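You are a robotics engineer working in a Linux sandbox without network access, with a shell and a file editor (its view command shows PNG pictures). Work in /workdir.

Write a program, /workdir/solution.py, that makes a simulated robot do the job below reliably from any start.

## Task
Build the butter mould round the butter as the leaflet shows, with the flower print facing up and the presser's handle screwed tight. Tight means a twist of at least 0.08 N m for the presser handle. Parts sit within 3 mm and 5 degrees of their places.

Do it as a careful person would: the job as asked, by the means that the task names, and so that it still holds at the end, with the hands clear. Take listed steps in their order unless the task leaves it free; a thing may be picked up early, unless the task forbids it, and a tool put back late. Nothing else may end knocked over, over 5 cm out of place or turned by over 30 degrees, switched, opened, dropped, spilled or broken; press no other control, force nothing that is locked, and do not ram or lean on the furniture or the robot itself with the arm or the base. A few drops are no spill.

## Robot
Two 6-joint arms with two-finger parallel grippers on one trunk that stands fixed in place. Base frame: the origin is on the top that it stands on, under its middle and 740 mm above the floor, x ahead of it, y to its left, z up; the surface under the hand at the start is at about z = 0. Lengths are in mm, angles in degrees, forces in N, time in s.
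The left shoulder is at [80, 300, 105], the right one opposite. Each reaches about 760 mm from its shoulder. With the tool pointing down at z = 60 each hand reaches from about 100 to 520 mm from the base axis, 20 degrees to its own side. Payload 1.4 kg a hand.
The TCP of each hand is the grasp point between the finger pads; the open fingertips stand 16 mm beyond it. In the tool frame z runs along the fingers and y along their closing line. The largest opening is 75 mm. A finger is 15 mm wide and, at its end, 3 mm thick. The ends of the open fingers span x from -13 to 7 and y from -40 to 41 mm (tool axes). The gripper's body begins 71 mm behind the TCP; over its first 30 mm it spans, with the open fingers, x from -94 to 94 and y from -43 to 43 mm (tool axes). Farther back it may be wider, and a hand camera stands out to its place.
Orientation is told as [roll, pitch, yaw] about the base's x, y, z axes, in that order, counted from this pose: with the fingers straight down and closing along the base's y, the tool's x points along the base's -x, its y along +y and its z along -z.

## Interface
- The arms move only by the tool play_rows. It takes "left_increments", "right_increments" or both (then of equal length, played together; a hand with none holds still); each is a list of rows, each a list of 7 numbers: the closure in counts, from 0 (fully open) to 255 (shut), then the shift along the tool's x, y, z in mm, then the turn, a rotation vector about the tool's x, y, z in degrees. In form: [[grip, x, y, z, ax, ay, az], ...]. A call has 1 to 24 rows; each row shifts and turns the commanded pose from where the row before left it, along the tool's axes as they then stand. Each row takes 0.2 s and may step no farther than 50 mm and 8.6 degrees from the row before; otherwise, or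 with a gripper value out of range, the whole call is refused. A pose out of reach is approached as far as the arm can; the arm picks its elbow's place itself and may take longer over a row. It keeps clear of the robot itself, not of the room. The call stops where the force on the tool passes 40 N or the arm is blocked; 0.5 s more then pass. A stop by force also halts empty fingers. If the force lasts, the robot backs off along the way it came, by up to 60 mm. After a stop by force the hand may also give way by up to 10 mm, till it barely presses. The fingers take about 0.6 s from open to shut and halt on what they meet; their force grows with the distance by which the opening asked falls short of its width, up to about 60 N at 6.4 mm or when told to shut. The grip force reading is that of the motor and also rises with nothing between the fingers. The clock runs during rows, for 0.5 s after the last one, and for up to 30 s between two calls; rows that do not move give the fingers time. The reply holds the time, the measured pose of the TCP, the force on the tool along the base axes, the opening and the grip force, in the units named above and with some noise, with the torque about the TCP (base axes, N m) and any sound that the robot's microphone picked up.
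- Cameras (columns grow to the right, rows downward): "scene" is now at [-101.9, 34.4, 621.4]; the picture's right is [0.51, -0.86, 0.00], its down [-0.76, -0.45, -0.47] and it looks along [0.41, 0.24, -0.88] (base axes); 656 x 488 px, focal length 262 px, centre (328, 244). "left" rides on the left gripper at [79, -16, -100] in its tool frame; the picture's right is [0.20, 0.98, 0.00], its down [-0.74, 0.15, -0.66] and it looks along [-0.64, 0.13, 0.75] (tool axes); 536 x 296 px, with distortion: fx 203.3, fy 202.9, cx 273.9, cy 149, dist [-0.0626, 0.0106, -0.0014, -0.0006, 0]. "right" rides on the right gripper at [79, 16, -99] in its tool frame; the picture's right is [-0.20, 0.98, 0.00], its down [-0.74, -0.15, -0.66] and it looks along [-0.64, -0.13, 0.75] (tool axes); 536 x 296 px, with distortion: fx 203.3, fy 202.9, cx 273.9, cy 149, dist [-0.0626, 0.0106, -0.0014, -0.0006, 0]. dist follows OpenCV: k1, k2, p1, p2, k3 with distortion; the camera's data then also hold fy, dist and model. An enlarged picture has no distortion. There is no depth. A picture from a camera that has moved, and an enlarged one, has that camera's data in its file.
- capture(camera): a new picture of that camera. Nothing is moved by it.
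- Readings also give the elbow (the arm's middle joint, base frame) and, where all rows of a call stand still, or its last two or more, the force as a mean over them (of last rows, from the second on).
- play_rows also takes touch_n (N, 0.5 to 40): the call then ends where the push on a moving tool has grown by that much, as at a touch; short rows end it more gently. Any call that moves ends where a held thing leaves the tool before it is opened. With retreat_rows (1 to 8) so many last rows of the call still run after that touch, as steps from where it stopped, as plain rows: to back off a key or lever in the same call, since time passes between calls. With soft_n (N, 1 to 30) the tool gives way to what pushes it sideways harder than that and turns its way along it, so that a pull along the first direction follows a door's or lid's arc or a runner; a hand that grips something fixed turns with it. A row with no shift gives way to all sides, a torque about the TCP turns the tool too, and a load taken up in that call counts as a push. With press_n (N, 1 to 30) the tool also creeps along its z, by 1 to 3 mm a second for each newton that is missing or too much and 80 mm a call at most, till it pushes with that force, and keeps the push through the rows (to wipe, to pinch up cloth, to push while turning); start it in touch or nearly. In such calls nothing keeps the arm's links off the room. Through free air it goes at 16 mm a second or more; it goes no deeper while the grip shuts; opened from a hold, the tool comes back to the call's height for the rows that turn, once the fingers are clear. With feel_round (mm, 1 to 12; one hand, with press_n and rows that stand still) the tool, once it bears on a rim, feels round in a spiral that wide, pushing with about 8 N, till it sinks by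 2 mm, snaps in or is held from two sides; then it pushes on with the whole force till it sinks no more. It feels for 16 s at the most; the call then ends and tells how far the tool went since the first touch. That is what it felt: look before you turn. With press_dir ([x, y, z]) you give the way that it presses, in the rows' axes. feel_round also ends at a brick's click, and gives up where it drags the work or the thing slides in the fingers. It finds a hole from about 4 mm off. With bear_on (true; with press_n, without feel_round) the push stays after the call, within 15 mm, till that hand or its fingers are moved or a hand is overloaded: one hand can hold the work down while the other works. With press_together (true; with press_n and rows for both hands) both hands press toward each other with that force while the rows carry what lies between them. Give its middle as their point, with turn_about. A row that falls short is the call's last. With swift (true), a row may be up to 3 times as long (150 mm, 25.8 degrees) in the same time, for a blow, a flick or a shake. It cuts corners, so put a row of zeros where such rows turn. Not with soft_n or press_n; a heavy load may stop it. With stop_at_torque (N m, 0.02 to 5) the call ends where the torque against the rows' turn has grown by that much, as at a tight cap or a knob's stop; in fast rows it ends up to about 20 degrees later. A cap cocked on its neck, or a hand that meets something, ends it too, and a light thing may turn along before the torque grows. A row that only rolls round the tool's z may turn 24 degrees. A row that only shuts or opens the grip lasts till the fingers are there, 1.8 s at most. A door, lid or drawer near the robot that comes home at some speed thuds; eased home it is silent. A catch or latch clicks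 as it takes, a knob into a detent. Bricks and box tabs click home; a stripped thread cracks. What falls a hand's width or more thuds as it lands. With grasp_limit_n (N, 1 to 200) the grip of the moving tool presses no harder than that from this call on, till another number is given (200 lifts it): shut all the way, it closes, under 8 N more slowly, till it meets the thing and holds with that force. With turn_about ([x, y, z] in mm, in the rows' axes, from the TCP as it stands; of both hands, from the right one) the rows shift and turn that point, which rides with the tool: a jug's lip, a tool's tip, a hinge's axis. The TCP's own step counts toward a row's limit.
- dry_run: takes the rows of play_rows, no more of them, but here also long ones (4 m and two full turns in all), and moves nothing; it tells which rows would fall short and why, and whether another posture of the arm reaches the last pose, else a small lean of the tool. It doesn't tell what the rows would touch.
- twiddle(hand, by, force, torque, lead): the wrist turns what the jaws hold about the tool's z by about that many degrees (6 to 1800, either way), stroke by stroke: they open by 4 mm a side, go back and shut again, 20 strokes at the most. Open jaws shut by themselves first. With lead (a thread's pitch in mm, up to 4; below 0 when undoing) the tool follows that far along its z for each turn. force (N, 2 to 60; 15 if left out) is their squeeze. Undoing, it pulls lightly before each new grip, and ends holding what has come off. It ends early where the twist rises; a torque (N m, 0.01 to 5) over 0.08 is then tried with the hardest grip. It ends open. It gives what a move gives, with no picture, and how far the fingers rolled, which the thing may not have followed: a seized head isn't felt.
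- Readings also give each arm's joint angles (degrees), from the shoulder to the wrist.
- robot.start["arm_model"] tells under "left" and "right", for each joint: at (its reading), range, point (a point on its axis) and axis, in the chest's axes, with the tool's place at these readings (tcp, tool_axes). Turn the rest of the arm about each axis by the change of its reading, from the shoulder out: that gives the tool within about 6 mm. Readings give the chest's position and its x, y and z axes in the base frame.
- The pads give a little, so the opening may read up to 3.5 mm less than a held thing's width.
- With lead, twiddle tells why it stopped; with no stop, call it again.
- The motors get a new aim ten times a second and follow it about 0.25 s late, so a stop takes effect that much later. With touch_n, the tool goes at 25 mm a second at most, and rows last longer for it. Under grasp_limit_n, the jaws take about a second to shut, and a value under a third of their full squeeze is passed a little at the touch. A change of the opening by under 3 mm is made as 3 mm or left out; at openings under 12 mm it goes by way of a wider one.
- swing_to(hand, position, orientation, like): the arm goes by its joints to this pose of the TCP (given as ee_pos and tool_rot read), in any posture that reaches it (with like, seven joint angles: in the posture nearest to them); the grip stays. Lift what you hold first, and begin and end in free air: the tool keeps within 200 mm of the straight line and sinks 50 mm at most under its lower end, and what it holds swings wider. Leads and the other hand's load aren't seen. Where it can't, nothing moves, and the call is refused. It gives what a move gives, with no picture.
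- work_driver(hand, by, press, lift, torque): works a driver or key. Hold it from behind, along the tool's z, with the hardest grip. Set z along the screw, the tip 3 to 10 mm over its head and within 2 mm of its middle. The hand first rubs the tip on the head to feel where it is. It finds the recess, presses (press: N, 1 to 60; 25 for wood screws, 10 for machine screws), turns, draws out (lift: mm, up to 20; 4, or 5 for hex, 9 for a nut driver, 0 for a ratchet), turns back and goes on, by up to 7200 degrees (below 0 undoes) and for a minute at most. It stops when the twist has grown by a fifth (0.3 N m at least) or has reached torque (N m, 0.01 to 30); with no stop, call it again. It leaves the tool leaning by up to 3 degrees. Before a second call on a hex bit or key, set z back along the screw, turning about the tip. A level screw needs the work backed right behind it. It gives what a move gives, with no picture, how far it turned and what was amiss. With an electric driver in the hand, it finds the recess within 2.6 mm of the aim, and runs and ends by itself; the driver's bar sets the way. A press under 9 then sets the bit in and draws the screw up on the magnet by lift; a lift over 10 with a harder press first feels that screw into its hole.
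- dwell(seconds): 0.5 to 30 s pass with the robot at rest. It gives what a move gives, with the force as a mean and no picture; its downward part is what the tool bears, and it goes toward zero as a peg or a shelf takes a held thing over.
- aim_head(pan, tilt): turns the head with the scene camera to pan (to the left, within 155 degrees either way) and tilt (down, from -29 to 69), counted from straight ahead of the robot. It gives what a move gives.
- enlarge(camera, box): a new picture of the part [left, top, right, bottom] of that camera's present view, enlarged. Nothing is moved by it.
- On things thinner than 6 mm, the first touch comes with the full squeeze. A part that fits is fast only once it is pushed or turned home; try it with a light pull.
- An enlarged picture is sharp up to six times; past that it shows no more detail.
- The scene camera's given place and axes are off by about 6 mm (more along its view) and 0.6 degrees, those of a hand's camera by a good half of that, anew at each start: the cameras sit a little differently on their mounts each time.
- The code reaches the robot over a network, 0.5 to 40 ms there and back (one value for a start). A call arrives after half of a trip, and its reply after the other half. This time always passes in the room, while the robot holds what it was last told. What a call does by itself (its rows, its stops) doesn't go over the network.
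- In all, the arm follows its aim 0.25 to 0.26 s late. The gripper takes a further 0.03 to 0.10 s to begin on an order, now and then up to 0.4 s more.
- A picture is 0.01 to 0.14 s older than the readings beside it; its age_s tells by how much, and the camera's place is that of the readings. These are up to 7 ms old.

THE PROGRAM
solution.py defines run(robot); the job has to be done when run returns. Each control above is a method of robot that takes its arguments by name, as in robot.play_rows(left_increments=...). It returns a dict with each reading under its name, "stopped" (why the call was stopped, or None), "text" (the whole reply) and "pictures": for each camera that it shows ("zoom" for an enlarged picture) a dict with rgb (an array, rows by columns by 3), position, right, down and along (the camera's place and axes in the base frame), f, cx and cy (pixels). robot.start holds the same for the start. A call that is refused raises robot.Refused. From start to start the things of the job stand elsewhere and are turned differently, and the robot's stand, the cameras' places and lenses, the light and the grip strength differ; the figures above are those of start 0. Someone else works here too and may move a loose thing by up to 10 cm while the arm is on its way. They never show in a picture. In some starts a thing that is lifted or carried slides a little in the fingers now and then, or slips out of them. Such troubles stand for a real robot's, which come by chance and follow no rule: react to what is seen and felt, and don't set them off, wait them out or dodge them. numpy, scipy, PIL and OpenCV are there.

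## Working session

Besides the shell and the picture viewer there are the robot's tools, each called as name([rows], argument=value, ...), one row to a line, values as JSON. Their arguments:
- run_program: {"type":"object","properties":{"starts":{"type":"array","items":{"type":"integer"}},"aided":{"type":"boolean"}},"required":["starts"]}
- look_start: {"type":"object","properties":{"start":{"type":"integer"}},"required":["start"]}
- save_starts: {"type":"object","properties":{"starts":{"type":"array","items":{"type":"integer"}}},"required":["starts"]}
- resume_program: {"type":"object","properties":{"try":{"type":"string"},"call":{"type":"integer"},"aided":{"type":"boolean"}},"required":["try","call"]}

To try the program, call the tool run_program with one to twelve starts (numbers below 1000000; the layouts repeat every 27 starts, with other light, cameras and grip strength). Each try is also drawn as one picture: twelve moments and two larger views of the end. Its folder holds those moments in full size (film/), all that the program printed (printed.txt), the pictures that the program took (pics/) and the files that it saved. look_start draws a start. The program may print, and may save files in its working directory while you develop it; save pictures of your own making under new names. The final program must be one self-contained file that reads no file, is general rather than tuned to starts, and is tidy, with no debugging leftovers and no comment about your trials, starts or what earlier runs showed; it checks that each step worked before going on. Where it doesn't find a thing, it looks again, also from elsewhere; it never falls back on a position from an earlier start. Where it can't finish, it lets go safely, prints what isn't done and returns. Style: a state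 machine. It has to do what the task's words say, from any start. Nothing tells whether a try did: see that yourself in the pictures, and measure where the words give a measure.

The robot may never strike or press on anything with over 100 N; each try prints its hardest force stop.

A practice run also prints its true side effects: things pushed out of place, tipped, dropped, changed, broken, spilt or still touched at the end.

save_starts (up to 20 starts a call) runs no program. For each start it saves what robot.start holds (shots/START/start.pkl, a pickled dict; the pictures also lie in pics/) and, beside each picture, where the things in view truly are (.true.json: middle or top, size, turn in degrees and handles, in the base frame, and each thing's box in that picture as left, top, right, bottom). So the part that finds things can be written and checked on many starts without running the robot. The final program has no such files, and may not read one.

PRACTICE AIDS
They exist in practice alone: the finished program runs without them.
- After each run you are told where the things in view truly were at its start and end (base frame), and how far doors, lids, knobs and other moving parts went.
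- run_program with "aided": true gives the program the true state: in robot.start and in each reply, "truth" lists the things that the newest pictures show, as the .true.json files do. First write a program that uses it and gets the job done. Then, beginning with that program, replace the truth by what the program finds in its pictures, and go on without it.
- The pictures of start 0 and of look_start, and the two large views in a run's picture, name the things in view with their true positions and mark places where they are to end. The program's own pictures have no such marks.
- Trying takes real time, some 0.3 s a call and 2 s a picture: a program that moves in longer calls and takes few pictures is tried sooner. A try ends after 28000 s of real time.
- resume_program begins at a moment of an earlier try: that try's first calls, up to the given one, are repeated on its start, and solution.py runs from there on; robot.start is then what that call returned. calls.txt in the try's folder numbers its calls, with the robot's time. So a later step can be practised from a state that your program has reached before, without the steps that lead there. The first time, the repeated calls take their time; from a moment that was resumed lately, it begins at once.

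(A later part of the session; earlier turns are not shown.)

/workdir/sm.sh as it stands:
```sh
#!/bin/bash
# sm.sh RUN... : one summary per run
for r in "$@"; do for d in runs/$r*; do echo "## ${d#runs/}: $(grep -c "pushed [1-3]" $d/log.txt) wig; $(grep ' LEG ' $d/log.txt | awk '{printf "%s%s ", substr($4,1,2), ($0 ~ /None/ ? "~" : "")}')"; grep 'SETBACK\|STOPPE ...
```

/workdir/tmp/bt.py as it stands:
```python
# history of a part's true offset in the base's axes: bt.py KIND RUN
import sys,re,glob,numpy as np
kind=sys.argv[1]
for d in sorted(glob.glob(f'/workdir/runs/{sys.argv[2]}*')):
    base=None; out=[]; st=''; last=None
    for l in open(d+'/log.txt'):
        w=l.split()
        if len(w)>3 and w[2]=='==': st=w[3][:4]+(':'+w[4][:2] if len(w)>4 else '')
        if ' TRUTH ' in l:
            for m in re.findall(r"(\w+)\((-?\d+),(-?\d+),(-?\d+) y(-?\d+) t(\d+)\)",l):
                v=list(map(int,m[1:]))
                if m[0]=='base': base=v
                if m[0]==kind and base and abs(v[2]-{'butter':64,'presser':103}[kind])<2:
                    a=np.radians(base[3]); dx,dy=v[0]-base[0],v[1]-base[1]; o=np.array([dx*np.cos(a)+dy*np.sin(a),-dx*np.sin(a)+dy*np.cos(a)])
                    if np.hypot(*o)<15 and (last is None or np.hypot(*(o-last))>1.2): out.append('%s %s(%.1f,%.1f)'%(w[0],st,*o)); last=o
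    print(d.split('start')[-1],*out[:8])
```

run_program(starts=[173,174,175,162,164,171,179,180,181,183,184,186], aided=true)

```text
start 173: the program ran to its end; ended at 243 s after 242 calls; force stops 0; side effects: none; picture: runs/042_start173/film.png
truly, at the start (base frame, mm): butter mould base middle [297.0, -202.0, 18.0], turned 17.0 degrees; flower print plate middle [91.0, -433.0, 6.0], turned -4.0 degrees; chilled butter block middle [359.0, -631.0, 24.0], turned -25.0 degrees; grooved side board middle [389.0, 41.0, 46.0], turned -126.0 degrees; end board middle [287.0, 57.0, 42.0], turned -36.0 degrees; clamping yoke middle [146.0, 116.0, 21.0], turned 27.0 degrees; grooved side board middle [352.0, 68.0, 46.0], turned -126.0 degrees; end board middle [342.0, 133.0, 42.0], turned -36.0 degrees; clamping yoke middle [408.0, 260.0, 21.0], turned 163.0 degrees; presser plate middle [230.0, -718.0, 15.0], turned 106.0 degrees; presser handle middle [446.0, -436.0, 17.0], turned 177.0 degrees; leaflet middle [583.0, -301.0, 133.0], turned -89.0 degrees; butter saucer middle [347.0, -460.0, 6.0], turned -90.0 degrees; cream crock middle [604.0, 260.0, 97.0], turned -90.0 degrees; board rack middle [352.0, 68.0, 11.0], turned -126.0 degrees; milk setting bowl middle [591.0, -690.0, 42.0], turned -90.0 degrees
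truly, at the end (base frame, mm): butter mould base middle [297.0, -202.0, 18.0], turned 17.0 degrees; flower print plate middle [297.0, -202.0, 34.0], turned 17.0 degrees; chilled butter block middle [359.0, -631.0, 24.0], turned -25.0 degrees; grooved side board middle [389.0, 41.0, 46.0], turned -126.0 degrees; end board middle [287.0, 57.0, 42.0], turned -36.0 degrees; clamping yoke middle [146.0, 116.0, 21.0], turned 27.0 degrees; grooved side board middle [352.0, 68.0, 46.0], turned -126.0 degrees; end board middle [342.0, 133.0, 42.0], turned -36.0 degrees; clamping yoke middle [408.0, 260.0, 21.0], turned 163.0 degrees; presser plate middle [230.0, -718.0, 15.0], turned 106.0 degrees; presser handle middle [446.0, -436.0, 17.0], turned 177.0 degrees
Not done: butter, side A, side B, end A, end B, yoke A, yoke B, presser, handle (the butter has been moved).

start 174: the program ran to its end; ended at 1076 s after 925 calls; force stops 0; side effects: none; picture: runs/042_start174/film.png
truly, at the start (base frame, mm): butter mould base middle [394.0, 231.0, 18.0], turned -7.0 degrees; flower print plate middle [180.0, 46.0, 6.0], turned 39.0 degrees; chilled butter block middle [411.0, 69.0, 24.0], turned -1.0 degrees; grooved side board middle [359.0, 425.0, 46.0], turned -111.0 degrees; end board middle [256.0, 414.0, 42.0], turned -21.0 degrees; clamping yoke middle [105.0, 547.0, 21.0], turned -92.0 degrees; grooved side board middle [316.0, 442.0, 46.0], turned -111.0 degrees; end board middle [289.0, 502.0, 42.0], turned -21.0 degrees; clamping yoke middle [140.0, 446.0, 21.0], turned -5.0 degrees; presser plate middle [155.0, -186.0, 15.0], turned 118.0 degrees; presser handle middle [274.0, -268.0, 17.0], turned -138.0 degrees; milk setting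 bowl middle [582.0, -293.0, 42.0], turned -92.0 degrees; board rack middle [316.0, 442.0, 11.0], turned -111.0 degrees; butter saucer middle [345.0, -55.0, 6.0], turned -92.0 degrees; cream crock middle [624.0, 656.0, 97.0], turned -92.0 degrees
truly, at the end (base frame, mm): butter mould base middle [394.0, 232.0, 18.0], turned -7.0 degrees; grooved side board middle [398.0, 264.0, 58.0], turned -7.0 degrees; end board middle [455.0, 224.0, 62.0], turned 173.0 degrees; clamping yoke middle [311.0, 242.0, 87.0], turned 173.0 degrees; grooved side board middle [390.0, 200.0, 58.0], turned 173.0 degrees; end board middle [332.0, 238.0, 62.0], turned 173.0 degrees; clamping yoke middle [476.0, 222.0, 87.0], turned -7.0 degrees; presser plate middle [393.0, 232.0, 103.0], turned 171.0 degrees; presser handle middle [393.0, 232.0, 130.0], turned 51.0 degrees
The mould is built and its handle is tight.

start 175: the program ran to its end; ended at 1118 s after 865 calls; force stops 0; side effects: none; picture: runs/042_start175/film.png
truly, at the start (base frame, mm): butter mould base middle [441.0, -189.0, 18.0], turned 176.0 degrees; flower print plate middle [163.0, -484.0, 6.0], turned -93.0 degrees; chilled butter block middle [339.0, -558.0, 24.0], turned -69.0 degrees; grooved side board middle [288.0, 6.0, 46.0], turned -88.0 degrees; end board middle [198.0, -45.0, 42.0], turned 2.0 degrees; clamping yoke middle [385.0, 126.0, 21.0], turned -122.0 degrees; grooved side board middle [242.0, 4.0, 46.0], turned -88.0 degrees; end board middle [194.0, 49.0, 42.0], turned 2.0 degrees; clamping yoke middle [436.0, -4.0, 21.0], turned -127.0 degrees; presser plate middle [462.0, -694.0, 15.0], turned -171.0 degrees; presser handle middle [289.0, -388.0, 17.0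], turned -32.0 degrees; cream crock middle [517.0, 284.0, 97.0], turned -76.0 degrees; butter saucer middle [443.0, -477.0, 6.0], turned -76.0 degrees; board rack middle [242.0, 4.0, 11.0], turned -88.0 degrees; leaflet middle [706.0, -142.0, 133.0], turned -75.0 degrees
truly, at the end (base frame, mm): butter mould base middle [441.0, -189.0, 18.0], turned 176.0 degrees; chilled butter block middle [439.0, -190.0, 64.0], turned -4.0 degrees; grooved side board middle [444.0, -156.0, 58.0], turned -5.0 degrees; end board middle [502.0, -194.0, 62.0], turned -4.0 degrees; clamping yoke middle [524.0, -195.0, 87.0], turned -5.0 degrees; grooved side board middle [438.0, -221.0, 58.0], turned 175.0 degrees; end board middle [379.0, -184.0, 62.0], turned -5.0 degrees; clamping yoke middle [358.0, -182.0, 87.0], turned -5.0 degrees; presser plate middle [441.0, -189.0, 103.0], turned 173.0 degrees; presser handle middle [441.0, -189.0, 130.0], turned 99.0 degrees
The mould is built and its handle is tight.

start 162: the program ran to its end; ended at 1067 s after 899 calls; force stops 0; side effects: none; picture: runs/042_start162/film.png
truly, at the start (base frame, mm): butter mould base middle [431.0, 371.0, 18.0], turned -9.0 degrees; flower print plate middle [83.0, 105.0, 6.0], turned -102.0 degrees; chilled butter block middle [480.0, 195.0, 24.0], turned -103.0 degrees; grooved side board middle [220.0, 466.0, 46.0], turned -122.0 degrees; end board middle [118.0, 475.0, 42.0], turned -32.0 degrees; clamping yoke middle [367.0, 770.0, 21.0], turned 70.0 degrees; grooved side board middle [181.0, 490.0, 46.0], turned -122.0 degrees; end board middle [167.0, 554.0, 42.0], turned -32.0 degrees; clamping yoke middle [242.0, 655.0, 21.0], turned -59.0 degrees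; presser plate middle [168.0, -52.0, 15.0], turned 24.0 degrees; presser handle middle [343.0, -37.0, 17.0], turned -58.0 degrees; milk setting bowl middle [538.0, -160.0, 42.0], turned -94.0 degrees; butter saucer middle [311.0, 88.0, 6.0], turned -94.0 degrees; leaflet middle [682.0, 300.0, 133.0], turned -94.0 degrees; board rack middle [181.0, 490.0, 11.0], turned -122.0 degrees
truly, at the end (base frame, mm): butter mould base middle [431.0, 371.0, 18.0], turned -9.0 degrees; chilled butter block middle [429.0, 371.0, 64.0], turned 171.0 degrees; grooved side board middle [436.0, 403.0, 58.0], turned -9.0 degrees; end board middle [491.0, 361.0, 62.0], turned 171.0 degrees; clamping yoke middle [512.0, 357.0, 87.0], turned 171.0 degrees; grooved side board middle [425.0, 339.0, 58.0], turned 171.0 degrees; end board middle [369.0, 381.0, 62.0], turned -9.0 degrees; clamping yoke middle [349.0, 384.0, 87.0], turned -9.0 degrees; presser plate middle [432.0, 371.0, 103.0], turned 170.0 degrees; presser handle middle [432.0, 371.0, 130.0], turned 45.0 degrees
The mould is built and its handle is tight.

start 164: the program ran to its end; ended at 1100 s after 947 calls; force stops 0; side effects: none; picture: runs/042_start164/film.png
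truly, at the start (base frame, mm): butter mould base middle [401.0, 66.0, 18.0], turned -155.0 degrees; flower print plate middle [137.0, -109.0, 6.0], turned 170.0 degrees; chilled butter block middle [338.0, -191.0, 28.0], turned -82.0 degrees; grooved side board middle [368.0, 398.0, 46.0], turned -93.0 degrees; end board middle [274.0, 355.0, 42.0], turned -3.0 degrees; clamping yoke middle [453.0, 494.0, 21.0], turned -172.0 degrees; grooved side board middle [322.0, 400.0, 46.0], turned -93.0 degrees; end board middle [278.0, 449.0, 42.0], turned -3.0 degrees; clamping yoke middle [364.0, 561.0, 21.0], turned 37.0 degrees; presser plate middle [208.0, -382.0, 15.0], turned -151.0 degrees; presser handle middle [374.0, -370.0, 17.0], turned -23.0 degrees; butter saucer middle [338.0, -191.0, 6.0], turned -82.0 degrees; board rack middle [322.0, 400.0, 11.0], turned -93.0 degrees; milk setting bowl middle [592.0, -390.0, 42.0], turned -92.0 degrees; cream crock middle [642.0, 559.0, 97.0], turned -92.0 degrees
truly, at the end (base frame, mm): butter mould base middle [401.0, 66.0, 18.0], turned -155.0 degrees; flower print plate middle [401.0, 67.0, 34.0], turned -155.0 degrees; chilled butter block middle [400.0, 65.0, 64.0], turned 25.0 degrees; grooved side board middle [414.0, 36.0, 58.0], turned -156.0 degrees; end board middle [457.0, 92.0, 62.0], turned -156.0 degrees; clamping yoke middle [476.0, 100.0, 87.0], turned 24.0 degrees; grooved side board middle [388.0, 95.0, 58.0], turned 24.0 degrees; end board middle [345.0, 40.0, 62.0], turned -156.0 degrees; clamping yoke middle [325.0, 32.0, 87.0], turned -156.0 degrees; presser plate middle [400.0, 65.0, 103.0], turned -157.0 degrees; presser handle middle [400.0, 65.0, 130.0], turned -23.0 degrees
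The mould is built and its handle is tight.

start 171: the program ran to its end; ended at 966 s after 796 calls; force stops 0; side effects: none; picture: runs/042_start171/film.png
truly, at the start (base frame, mm): butter mould base middle [420.0, -217.0, 18.0], turned -89.0 degrees; flower print plate middle [280.0, -700.0, 6.0], turned 57.0 degrees; chilled butter block middle [233.0, -198.0, 24.0], turned -69.0 degrees; grooved side board middle [200.0, 59.0, 46.0], turned -52.0 degrees; end board middle [156.0, -35.0, 42.0], turned 38.0 degrees; clamping yoke middle [418.0, 142.0, 21.0], turned -174.0 degrees; grooved side board middle [163.0, 31.0, 46.0], turned -52.0 degrees; end board middle [98.0, 40.0, 42.0], turned 38.0 degrees; clamping yoke middle [316.0, 124.0, 21.0], turned -6.0 degrees; presser plate middle [177.0, -556.0, 15.0], turned -69.0 degrees; presser handle middle [390.0, -689.0, 17.0], turned 26.0 degrees; butter saucer middle [346.0, -479.0, 6.0], turned -87.0 degrees; leaflet middle [649.0, -256.0, 133.0], turned -98.0 degrees; cream crock middle [567.0, 253.0, 97.0], turned -87.0 degrees; board rack middle [163.0, 31.0, 11.0], turned -52.0 degrees
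truly, at the end (base frame, mm): butter mould base middle [420.0, -217.0, 18.0], turned -89.0 degrees; grooved side board middle [388.0, -217.0, 58.0], turned 91.0 degrees; end board middle [420.0, -155.0, 62.0], turned -89.0 degrees; clamping yoke middle [419.0, -134.0, 87.0], turned 91.0 degrees; grooved side board middle [453.0, -217.0, 58.0], turned -89.0 degrees; end board middle [422.0, -279.0, 62.0], turned -89.0 degrees; clamping yoke middle [421.0, -300.0, 87.0], turned -89.0 degrees; presser plate middle [419.0, -216.0, 103.0], turned -90.0 degrees; presser handle middle [419.0, -216.0, 130.0], turned 33.0 degrees
The mould is built and its handle is tight.

start 179: the program ran to its end; ended at 925 s after 777 calls; force stops 0; side effects: none; picture: runs/042_start179/film.png
truly, at the start (base frame, mm): butter mould base middle [442.0, 178.0, 18.0], turned 64.0 degrees; flower print plate middle [205.0, 63.0, 6.0], turned -67.0 degrees; chilled butter block middle [265.0, 182.0, 24.0], turned -112.0 degrees; grooved side board middle [553.0, 455.0, 46.0], turned -101.0 degrees; end board middle [454.0, 427.0, 42.0], turned -11.0 degrees; clamping yoke middle [321.0, 567.0, 21.0], turned 27.0 degrees; grooved side board middle [508.0, 464.0, 46.0], turned -101.0 degrees; end board middle [472.0, 519.0, 42.0], turned -11.0 degrees; clamping yoke middle [221.0, 404.0, 21.0], turned 173.0 degrees; presser plate middle [130.0, -106.0, 15.0], turned 139.0 degrees; presser handle middle [357.0, -189.0, 17.0], turned -71.0 degrees; milk setting bowl middle [531.0, -328.0, 42.0], turned -104.0 degrees; butter saucer middle [348.0, -46.0, 6.0], turned -104.0 degrees; board rack middle [508.0, 464.0, 11.0], turned -101.0 degrees
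truly, at the end (base frame, mm): butter mould base middle [442.0, 178.0, 18.0], turned 64.0 degrees; chilled butter block middle [442.0, 178.0, 64.0], turned 64.0 degrees; grooved side board middle [471.0, 164.0, 58.0], turned -116.0 degrees; end board middle [415.0, 123.0, 62.0], turned -116.0 degrees; clamping yoke middle [405.0, 104.0, 87.0], turned -116.0 degrees; grooved side board middle [412.0, 193.0, 58.0], turned 64.0 degrees; end board middle [469.0, 234.0, 62.0], turned -116.0 degrees; clamping yoke middle [478.0, 254.0, 87.0], turned 64.0 degrees; presser plate middle [442.0, 180.0, 103.0], turned 62.0 degrees; presser handle middle [442.0, 180.0, 130.0], turned 1.0 degrees
The mould is built and its handle is tight.

start 180: the program ran to its end; ended at 994 s after 840 calls; force stops 0; side effects: none; picture: runs/042_start180/film.png
truly, at the start (base frame, mm): butter mould base middle [259.0, -223.0, 18.0], turned -85.0 degrees; flower print plate middle [112.0, -468.0, 6.0], turned 134.0 degrees; chilled butter block middle [433.0, -261.0, 24.0], turned 134.0 degrees; grooved side board middle [259.0, 90.0, 46.0], turned -76.0 degrees; end board middle [180.0, 23.0, 42.0], turned 14.0 degrees; clamping yoke middle [411.0, -161.0, 21.0], turned -61.0 degrees; grooved side board middle [214.0, 79.0, 46.0], turned -76.0 degrees; end board middle [158.0, 114.0, 42.0], turned 14.0 degrees; clamping yoke middle [252.0, 272.0, 21.0], turned 50.0 degrees; presser plate middle [156.0, -606.0, 15.0], turned 25.0 degrees; presser handle middle [406.0, -690.0, 17.0], turned -177.0 degrees; butter saucer middle [392.0, -450.0, 6.0], turned -82.0 degrees; cream crock middle [548.0, 298.0, 97.0], turned -82.0 degrees; board rack middle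 [214.0, 79.0, 11.0], turned -76.0 degrees; leaflet middle [651.0, -146.0, 133.0], turned -89.0 degrees; milk setting bowl middle [666.0, -645.0, 42.0], turned -82.0 degrees
truly, at the end (base frame, mm): butter mould base middle [258.0, -223.0, 18.0], turned -85.0 degrees; grooved side board middle [226.0, -225.0, 58.0], turned 94.0 degrees; end board middle [254.0, -161.0, 62.0], turned -86.0 degrees; clamping yoke middle [252.0, -141.0, 87.0], turned -86.0 degrees; grooved side board middle [291.0, -221.0, 58.0], turned -86.0 degrees; end board middle [263.0, -284.0, 62.0], turned -86.0 degrees; clamping yoke middle [265.0, -305.0, 87.0], turned -86.0 degrees; presser plate middle [258.0, -222.0, 103.0], turned -88.0 degrees; presser handle middle [258.0, -222.0, 130.0], turned -134.0 degrees
The mould is built and its handle is tight.

start 181: the program ran to its end; ended at 1044 s after 879 calls; force stops 0; side effects: none; picture: runs/042_start181/film.png
truly, at the start (base frame, mm): butter mould base middle [293.0, 56.0, 18.0], turned -96.0 degrees; flower print plate middle [102.0, -94.0, 6.0], turned -144.0 degrees; chilled butter block middle [462.0, 7.0, 24.0], turned 65.0 degrees; grooved side board middle [424.0, 310.0, 46.0], turned -84.0 degrees; end board middle [338.0, 253.0, 42.0], turned 6.0 degrees; clamping yoke middle [154.0, 166.0, 21.0], turned 171.0 degrees; grooved side board middle [379.0, 305.0, 46.0], turned -84.0 degrees; end board middle [328.0, 347.0, 42.0], turned 6.0 degrees; clamping yoke middle [204.0, 408.0, 21.0], turned -164.0 degrees; presser plate middle [212.0, -306.0, 15.0], turned 71.0 degrees; presser handle middle [223.0, -195.0, 17.0], turned -14.0 degrees; board rack middle [379.0, 305.0, 11.0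], turned -84.0 degrees; butter saucer middle [333.0, -189.0, 6.0], turned -96.0 degrees; milk setting bowl middle [553.0, -444.0, 42.0], turned -96.0 degrees; cream crock middle [661.0, 500.0, 97.0], turned -96.0 degrees; leaflet middle [646.0, -33.0, 133.0], turned -101.0 degrees
truly, at the end (base frame, mm): butter mould base middle [293.0, 56.0, 18.0], turned -96.0 degrees; flower print plate middle [293.0, 55.0, 34.0], turned -96.0 degrees; chilled butter block middle [293.0, 56.0, 64.0], turned 85.0 degrees; grooved side board middle [325.0, 52.0, 58.0], turned -96.0 degrees; end board middle [299.0, 117.0, 62.0], turned 83.0 degrees; clamping yoke middle [284.0, -26.0, 87.0], turned 84.0 degrees; grooved side board middle [261.0, 60.0, 58.0], turned 84.0 degrees; end board middle [286.0, -5.0, 62.0], turned -97.0 degrees; clamping yoke middle [302.0, 139.0, 87.0], turned -96.0 degrees; presser plate middle [293.0, 57.0, 103.0], turned -98.0 degrees; presser handle middle [293.0, 57.0, 130.0], turned -59.0 degrees
The mould is built and its handle is tight.

start 183: the program ran to its end; ended at 1001 s after 804 calls; force stops 0; side effects: none; picture: runs/042_start183/film.png
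truly, at the start (base frame, mm): butter mould base middle [327.0, 22.0, 18.0], turned -61.0 degrees; flower print plate middle [186.0, -211.0, 6.0], turned -170.0 degrees; chilled butter block middle [212.0, -408.0, 24.0], turned 112.0 degrees; grooved side board middle [320.0, 283.0, 46.0], turned -84.0 degrees; end board middle [234.0, 227.0, 42.0], turned 6.0 degrees; clamping yoke middle [452.0, 329.0, 21.0], turned -148.0 degrees; grooved side board middle [275.0, 278.0, 46.0], turned -84.0 degrees; end board middle [224.0, 320.0, 42.0], turned 6.0 degrees; clamping yoke middle [379.0, 476.0, 21.0], turned -24.0 degrees; presser plate middle [386.0, -448.0, 15.0], turned 84.0 degrees; presser handle middle [250.0, -271.0, 17.0], turned 102.0 degrees; butter saucer middle [371.0, -219.0, 6.0], turned -84.0 degrees; board rack middle [275.0, 278.0, 11.0], turned -84.0 degrees; cream crock middle [548.0, 524.0, 97.0], turned -84.0 degrees; leaflet middle [660.0, 179.0, 133.0], turned -89.0 degrees; milk setting bowl middle [639.0, -422.0, 42.0], turned -84.0 degrees
truly, at the end (base frame, mm): butter mould base middle [327.0, 22.0, 18.0], turned -61.0 degrees; chilled butter block middle [326.0, 22.0, 64.0], turned 119.0 degrees; grooved side board middle [355.0, 38.0, 58.0], turned -61.0 degrees; end board middle [357.0, -32.0, 62.0], turned -61.0 degrees; clamping yoke middle [286.0, 94.0, 87.0], turned -61.0 degrees; grooved side board middle [299.0, 6.0, 58.0], turned 119.0 degrees; end board middle [297.0, 76.0, 62.0], turned -61.0 degrees; clamping yoke middle [367.0, -51.0, 87.0], turned -61.0 degrees; presser plate middle [327.0, 21.0, 103.0], turned -63.0 degrees; presser handle middle [327.0, 21.0, 130.0], turned 177.0 degrees
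The mould is built and its handle is tight.

start 184: the program ran to its end; ended at 1079 s after 890 calls; force stops 0; side effects: none; picture: runs/042_start184/film.png
truly, at the start (base frame, mm): butter mould base middle [400.0, 23.0, 18.0], turned -24.0 degrees; flower print plate middle [169.0, -34.0, 6.0], turned 66.0 degrees; chilled butter block middle [302.0, -450.0, 24.0], turned -4.0 degrees; grooved side board middle [417.0, 279.0, 46.0], turned -103.0 degrees; end board middle [317.0, 254.0, 42.0], turned -13.0 degrees; clamping yoke middle [188.0, 468.0, 21.0], turned -31.0 degrees; grooved side board middle [372.0, 290.0, 46.0], turned -103.0 degrees; end board middle [338.0, 346.0, 42.0], turned -13.0 degrees; clamping yoke middle [332.0, 486.0, 21.0], turned 177.0 degrees; presser plate middle [189.0, -320.0, 15.0], turned -72.0 degrees; presser handle middle [287.0, -364.0, 17.0], turned 173.0 degrees; board rack middle [372.0, 290.0, 11.0], turned -103.0 degrees; butter saucer middle [347.0, -240.0, 6.0], turned -90.0 degrees; milk setting bowl middle [593.0, -469.0, 42.0], turned -90.0 degrees; cream crock middle [599.0, 481.0, 97.0], turned -90.0 degrees; leaflet middle [686.0, -25.0, 133.0], turned -91.0 degrees
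truly, at the end (base frame, mm): butter mould base middle [400.0, 23.0, 18.0], turned -24.0 degrees; grooved side board middle [413.0, 52.0, 58.0], turned -24.0 degrees; end board middle [456.0, -2.0, 62.0], turned -24.0 degrees; clamping yoke middle [324.0, 57.0, 87.0], turned -24.0 degrees; grooved side board middle [386.0, -6.0, 58.0], turned 156.0 degrees; end board middle [343.0, 48.0, 62.0], turned 156.0 degrees; clamping yoke middle [475.0, -11.0, 87.0], turned -24.0 degrees; presser plate middle [398.0, 23.0, 103.0], turned 155.0 degrees; presser handle middle [398.0, 23.0, 130.0], turned 109.0 degrees
The mould is built and its handle is tight.

start 186: the program ran to its end; ended at 946 s after 792 calls; force stops 0; side effects: none; picture: runs/042_start186/film.png
truly, at the start (base frame, mm): butter mould base middle [300.0, -186.0, 18.0], turned 18.0 degrees; flower print plate middle [487.0, -554.0, 6.0], turned -133.0 degrees; chilled butter block middle [494.0, -190.0, 24.0], turned -86.0 degrees; grooved side board middle [343.0, 160.0, 46.0], turned -52.0 degrees; end board middle [300.0, 66.0, 42.0], turned 38.0 degrees; clamping yoke middle [254.0, -71.0, 21.0], turned 117.0 degrees; grooved side board middle [307.0, 131.0, 46.0], turned -52.0 degrees; end board middle [242.0, 140.0, 42.0], turned 38.0 degrees; clamping yoke middle [258.0, 335.0, 21.0], turned -156.0 degrees; presser plate middle [195.0, -441.0, 15.0], turned 123.0 degrees; presser handle middle [336.0, -418.0, 17.0], turned 73.0 degrees; board rack middle [307.0, 131.0, 11.0], turned -52.0 degrees; cream crock middle [522.0, 414.0, 97.0], turned -78.0 degrees; butter saucer middle [428.0, -344.0, 6.0], turned -78.0 degrees; leaflet middle [646.0, 2.0, 133.0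], turned -64.0 degrees
truly, at the end (base frame, mm): butter mould base middle [300.0, -186.0, 18.0], turned 18.0 degrees; chilled butter block middle [301.0, -185.0, 64.0], turned -163.0 degrees; grooved side board middle [290.0, -156.0, 58.0], turned 18.0 degrees; end board middle [241.0, -205.0, 62.0], turned 17.0 degrees; clamping yoke middle [379.0, -161.0, 87.0], turned 18.0 degrees; grooved side board middle [310.0, -217.0, 58.0], turned -162.0 degrees; end board middle [358.0, -167.0, 62.0], turned 17.0 degrees; clamping yoke middle [221.0, -212.0, 87.0], turned -162.0 degrees; presser plate middle [300.0, -187.0, 103.0], turned -164.0 degrees; presser handle middle [300.0, -187.0, 130.0], turned -134.0 degrees
The mould is built and its handle is tight.
```

```bash
cd /workdir; cp -r src src_v8; N=7 ./sm.sh 042; python3 tmp/bt.py butter 042 | cut -c1-260
```

```text
## 042_start162: 3 wig; pl pl pl~ pl~ pl bu si si~ si en en yo yo pr ha~ ha 
35 STOPPED reach , approached as far as the arm can: row 3 (row 3: the arm would meet the robot's body; short by 4.0 mm and 0.0 de
35 SETBACK the left arm fell short
813 STOPPED reach , approached as far as the arm can: row 1 (row 1: joint 6 at its end (1 is at the shoulder); short by 0.0 mm and
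## 042_start164: 5 wig; pl pl bu si si si si en en yo yo pr pr pr ha~ ha 
206 SETBACK the side 1 does not go in
266 SETBACK the side 1 does not sit right
598 SETBACK the fingers missed the presser
## 042_start171: 3 wig; pl pl bu si si en en yo yo pr ha~ ha~ ha~ ha 
107 SETBACK the butter does not sit right
## 042_start173: 0 wig; pl pl pl bu bu bu bu bu bu 
65 SETBACK the plate has been moved
139 SETBACK the butter has been moved
## 042_start174: 1 wig; pl pl bu si si~ si en en~ en en yo yo pr pr ha~ ha 
141 SETBACK the butter does not sit right
603 SETBACK the presser is not under the hand
## 042_start175: 1 wig; pl pl bu si si si en en yo yo yo~ yo pr ha~ ha 
119 SETBACK the butter does not sit right
434 SETBACK the yoke 2 is gone
## 042_start179: 1 wig; pl pl bu si si si si~ si en en yo yo pr ha~ ha~ ha 
168 SETBACK the left arm has no clear way
## 042_start180: 0 wig; pl pl bu si si si si si~ si en en si yo yo~ yo~ yo pr ha~ ha 
174 SETBACK the right arm has no clear way
## 042_start181: 0 wig; pl pl bu bu si si en en yo yo pr ha~ ha~ ha ha~ ha~ ha 
94 STOPPED play_rows stopped in row 2 (right hand): the held thing left the tool; the commanded pose is now the measured one
573 SETBACK the handle is not under the hand
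## 042_start183: 1 wig; pl pl bu si si si en en yo yo pr ha~ ha 
## 042_start184: 2 wig; pl pl bu bu bu si si en en yo yo pr ha~ ha 
100 STOPPED play_rows stopped in row 4 (right hand): the held thing left the tool; the commanded pose is now the measured one
140 SETBACK the butter does not sit right
## 042_start186: 2 wig; pl pl bu si si~ si~ si en en yo yo pr ha~ ha~ ha 
162 168 line:bu(-4.1,0.4) 174 rele:bu(-1.0,-0.2)
164 108 rele:bu(0.9,-0.4) 843 scre:ha(2.2,0.1)
171 98 rele:bu(0.0,0.0)
173
174 114 line:bu(-2.9,-1.4) 132 rele:bu(-0.9,-1.1)
175 110 rele:bu(1.9,1.1)
179 93 line:bu(0.9,0.4) 94 line:bu(0.0,2.2) 99 rele:bu(0.0,0.0)
180 93 line:bu(-0.2,-2.0) 99 rele:bu(0.9,-1.1) 833 scre:ha(0.0,0.0)
181 108 line:bu(0.1,-1.0)
183 101 rele:bu(-1.0,-1.7)
184 116 line:bu(-5.4,-0.2) 167 gras:bu(-4.6,-2.0) 171 carr:bu(-3.6,0.6) 182 line:bu(-0.5,-1.3)
186 96 rele:bu(1.3,0.6)
```

```bash
cd /workdir; grep -v "fk \|TRUTH\|ERR" runs/042_start173/log.txt | tail -120 | cut -c1-200
```

```text
 177   176 LEG butter right butter lean 10.00 [-1.74  0.   32.89] 1.06 [ 303.5  -201.23   40.01] 47
 177   176 == approach butter
 178   180 travel right [-45.08  43.35  41.11  82.06   5.4  -19.33] 1
 181   186  note r butter 0.01 0.04 35 0.00 [ 0.01  0.01 -0.    0.   -0.    0.  ] False
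 181   186  note r butter 0.96 0.95 34 2.90 [15.3  17.85 -1.18  0.08 -0.03 -0.3 ] True
 181   186 SETBACK the butter has been moved
 181   186 == recover butter
 182   188 == survey butter
 182   188 travel right [-135.   55.   35.   28.    0.    0.] 1
 186   194  note s base 0.94 0.91 286 0.02 [-0.01  0.01  0.    0.01  0.    0.01] True
 186   194  no mishap base [0.82] [-0.    0.01  0.    0.   -0.    0.  ]
 187   194  note s rack 0.59 0.57 194 0.01 [-0.01 -0.02 -0.    0.01 -0.    0.  ] True
 187   194  no mishap rack [0.54] [-0.01 -0.02  0.    0.   -0.    0.  ]
 188   194  note s presser 0.88 0.86 149 0.06 [0.08 0.01 0.07 0.01 0.01 0.  ] True
 188   194  no mishap presser [0.77] [ 0.07  0.    0.01  0.   -0.    0.  ]
 189   194  note s yoke 1 0.79 0.77 136 0.04 [-0.02  0.03 -0.04  0.02  0.    0.01] True
 189   194  no mishap yoke 1 [0.7] [-0.02  0.01 -0.01  0.01  0.    0.01]
 190   194  note s yoke 2 0.80 0.78 125 0.03 [-0.01 -0.01  0.01 -0.02  0.    0.  ] True
 190   194  no mishap yoke 2 [0.71] [-0.01 -0.    0.01 -0.01  0.   -0.  ]
 191   194  note s handle 0.83 0.80 54 0.00 [ 0.01 -0.02 -0.01  0.01  0.01  0.02] True
 191   194  no mishap handle [0.73] [ 0.01 -0.02 -0.01  0.01  0.01  0.02]
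 192   194  note s butter 0.03 0.04 101 0.08 [-0.31 -0.59 -0.1  -0.   -0.    0.02] False
 192   194  no mishap butter [0.11] [0. 0. 0. 0. 0. 0.]
 192   194 review: gone butter
 193   194  note s side 1 0.88 0.85 149 0.01 [ 0.    0.02 -0.    0.    0.01  0.  ] True
 193   194  no mishap side 1 [0.77] [-0.    0.01 -0.    0.    0.    0.  ]
 194   194  note s side 2 0.90 0.89 136 0.01 [0.   0.01 0.   0.   0.01 0.  ] True
 194   194  no mishap side 2 [0.79] [-0.  0.  0.  0.  0.  0.]
 195   194  note s end 1 0.87 0.81 87 0.01 [-0.01  0.02 -0.    0.01  0.01  0.  ] True
 195   194  no mishap end 1 [0.75] [-0.01  0.01 -0.    0.01  0.    0.  ]
 196   194  note s end 2 0.89 0.85 84 0.00 [-0.    0.01  0.    0.01  0.01  0.  ] True
 196   194  no mishap end 2 [0.77] [-0.    0.01  0.    0.01  0.    0.  ]
 197   194  note s plate 0.95 0.94 141 0.01 [-0.01  0.01 -0.    0.    0.01 -0.  ] True
 197   194  no mishap plate [0.83] [-0.  0. -0.  0.  0. -0.]
 198   194 identify butter [ 366. -627.] 0.98 0.98 0.42 1.03 True
 198   194   off plate [-0.22 -0.37  0.14 -0.16 -0.06  0.06]
 198   194 == choose butter
 198   194 LEG butter right butter lean 35.00 [-5.74  0.   32.83] 1.19 [ 303.68 -200.99   40.01] 47
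 198   194 == approach butter
 199   198 travel right [-52.51  11.75  92.64  46.13  18.26 -22.5 ] 1
 201   203  note r butter 0.01 0.05 32 0.00 [-0.01  0.12  0.    0.01  0.01 -0.  ] False
 201   203  note r butter 0.92 0.88 33 2.59 [12.54 18.92  0.23  0.13  0.1  -0.29] True
 201   203 SETBACK the butter has been moved
 201   203 == recover butter
 202   205 == survey butter
 202   205 travel right [-135.   55.   35.   28.    0.    0.] 1
 205   211  note s base 0.94 0.91 286 0.02 [0.01 0.01 0.   0.01 0.   0.01] True
 205   211  no mishap base [0.82] [ 0.01  0.    0.    0.   -0.    0.  ]
 206   211  note s rack 0.59 0.57 194 0.01 [-0.02 -0.    0.    0.01 -0.    0.  ] True
 206   211  no mishap rack [0.54] [-0.02 -0.01  0.    0.   -0.    0.  ]
 207   211  note s presser 0.88 0.86 149 0.04 [0.07 0.01 0.06 0.01 0.01 0.  ] True
 207   211  no mishap presser [0.77] [ 0.06  0.    0.01  0.   -0.    0.  ]
 208   211  note s yoke 1 0.79 0.76 136 0.04 [-0.03  0.03 -0.04  0.02  0.    0.01] True
 208   211  no mishap yoke 1 [0.7] [-0.03  0.01 -0.01  0.01  0.    0.01]
 209   211  note s yoke 2 0.80 0.78 125 0.03 [-0.   -0.    0.01 -0.02  0.   -0.  ] True
 209   211  no mishap yoke 2 [0.71] [-0.    0.    0.01 -0.01  0.   -0.  ]
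 210   211  note s handle 0.83 0.81 54 0.00 [ 0.01 -0.01 -0.01  0.02  0.02  0.03] True
 210   211  no mishap handle [0.73] [ 0.01 -0.01 -0.01  0.02  0.02  0.03]
 211   211  note s butter 0.04 0.04 102 0.39 [ 1.32  0.55 -0.26  0.01 -0.01 -0.15] False
 211   211  no mishap butter [0.11] [0. 0. 0. 0. 0. 0.]
 211   211 review: gone butter
 212   211  note s side 1 0.89 0.85 149 0.01 [ 0.01  0.01 -0.    0.    0.01  0.  ] True
 212   211  no mishap side 1 [0.77] [-0.    0.01 -0.    0.    0.    0.  ]
 213   211  note s side 2 0.90 0.89 136 0.01 [-0.    0.    0.    0.    0.01  0.  ] True
 213   211  no mishap side 2 [0.79] [-0.  0.  0.  0.  0.  0.]
 214   211  note s end 1 0.87 0.83 86 0.01 [ 0.01 -0.01 -0.    0.    0.01  0.  ] True
 214   211  no mishap end 1 [0.76] [ 0. -0. -0.  0.  0.  0.]
 215   211  note s end 2 0.89 0.85 84 0.00 [-0.    0.01  0.    0.01  0.01  0.  ] True
 215   211  no mishap end 2 [0.77] [-0.    0.01  0.    0.01  0.    0.  ]
 216   211  note s plate 0.95 0.94 141 0.01 [ 0.    0.01 -0.01  0.    0.01 -0.  ] True
 216   211  no mishap plate [0.83] [-0.  0. -0.  0.  0. -0.]
 217   211 identify butter [ 366. -627.] 0.98 0.98 0.42 1.02 True
 217   211   off plate [-0.22 -0.37  0.13 -0.16 -0.06  0.06]
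 217   211 == choose butter
 217   211 LEG butter right butter lean 40.00 [-6.43  0.   32.43] 2.83 [ 303.81 -200.77   40.02] 47
 217   211 == approach butter
 218   214 travel right [-54.21   6.92 100.39  38.85  21.33 -22.56] 1
 220   219  note r butter 0.03 0.06 30 0.00 [-0.    0.13 -0.    0.01  0.01  0.  ] False
 220   219  note r butter 0.92 0.89 31 2.53 [12.31 18.83  0.22  0.11  0.08 -0.57] True
 220   219 SETBACK the butter has been moved
 220   219 == recover butter
 221   221 == survey butter
 221   221 travel right [-135.   55.   35.   28.    0.    0.] 1
 224   227  note s base 0.94 0.91 286 0.01 [-0.01  0.01  0.    0.01 -0.    0.01] True
 224   227  no mishap base [0.82] [-0.01  0.01  0.    0.   -0.    0.  ]
 225   227  note s rack 0.59 0.56 194 0.01 [-0.01 -0.   -0.    0.01 -0.    0.  ] True
 225   227  no mishap rack [0.54] [-0.01 -0.01  0.    0.   -0.    0.  ]
 226   227  note s presser 0.88 0.86 149 0.04 [0.06 0.01 0.06 0.01 0.01 0.  ] True
 226   227  no mishap presser [0.77] [ 0.06  0.    0.01  0.   -0.    0.  ]
 227   227  note s yoke 1 0.79 0.76 136 0.04 [-0.03  0.03 -0.04  0.02  0.    0.01] True
 227   227  no mishap yoke 1 [0.7] [-0.03  0.01 -0.01  0.01  0.    0.01]
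 228   227  note s yoke 2 0.81 0.79 125 0.03 [-0.01 -0.    0.01 -0.02  0.   -0.  ] True
 228   227  no mishap yoke 2 [0.71] [-0.   -0.    0.01 -0.01  0.   -0.  ]
 229   227  note s handle 0.82 0.80 54 0.00 [ 0.01 -0.01 -0.02  0.02  0.02  0.03] True
 229   227  no mishap handle [0.73] [ 0.01 -0.01 -0.02  0.02  0.02  0.03]
 230   227  note s butter 0.04 0.05 102 0.13 [ 0.87  0.1  -0.17  0.   -0.01 -0.11] False
 230   227  no mishap butter [0.11] [0. 0. 0. 0. 0. 0.]
 230   227 review: gone butter
 231   227  note s side 1 0.88 0.85 149 0.01 [ 0.    0.01 -0.    0.    0.01  0.  ] True
 231   227  no mishap side 1 [0.77] [-0.    0.01 -0.    0.    0.    0.  ]
 232   227  note s side 2 0.90 0.89 136 0.01 [0.   0.01 0.   0.   0.01 0.  ] True
 232   227  no mishap side 2 [0.79] [-0.  0.  0.  0.  0.  0.]
 233   227  note s end 1 0.86 0.81 87 0.01 [-0.01  0.02 -0.    0.    0.01 -0.  ] True
 233   227  no mishap end 1 [0.75] [-0.01  0.01 -0.    0.    0.   -0.  ]
 234   227  note s end 2 0.89 0.85 84 0.00 [-0.    0.01  0.    0.01  0.01  0.  ] True
 234   227  no mishap end 2 [0.77] [-0.    0.01  0.    0.01  0.    0.  ]
 235   227  note s plate 0.94 0.93 142 0.03 [-0.03  0.03  0.   -0.    0.   -0.  ] True
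 235   227  no mishap plate [0.82] [-0.01  0.   -0.    0.    0.   -0.  ]
 236   227 identify butter [ 366. -627.] 0.98 0.98 0.42 0.95 True
 236   227   off plate [-0.22 -0.37  0.13 -0.16 -0.06  0.06]
 236   227 == choose butter
 236   227 LEG butter right butter lean 20.00 [-3.42  0.   33.26] 2.85 [ 303.92 -200.59   40.03] 47
 236   227 == approach butter
 237   230 travel right [-46.76  37.07  52.18  74.05   9.7  -20.08] 1
 240   237  note r butter 0.02 0.04 33 0.00 [ 0.01 -0.09 -0.03 -0.01 -0.01  0.  ] False
 240   237  note r butter 0.96 0.96 32 2.80 [14.18 17.44 -1.36  0.11 -0.02 -0.5 ] True
 240   237 SETBACK the butter has been moved
 240   237 == give_up butter
 240   237 travel right [-135.   55.   35.   28.    0.    0.] 1
 242   243 END real 485.53 cpu 36.17
```

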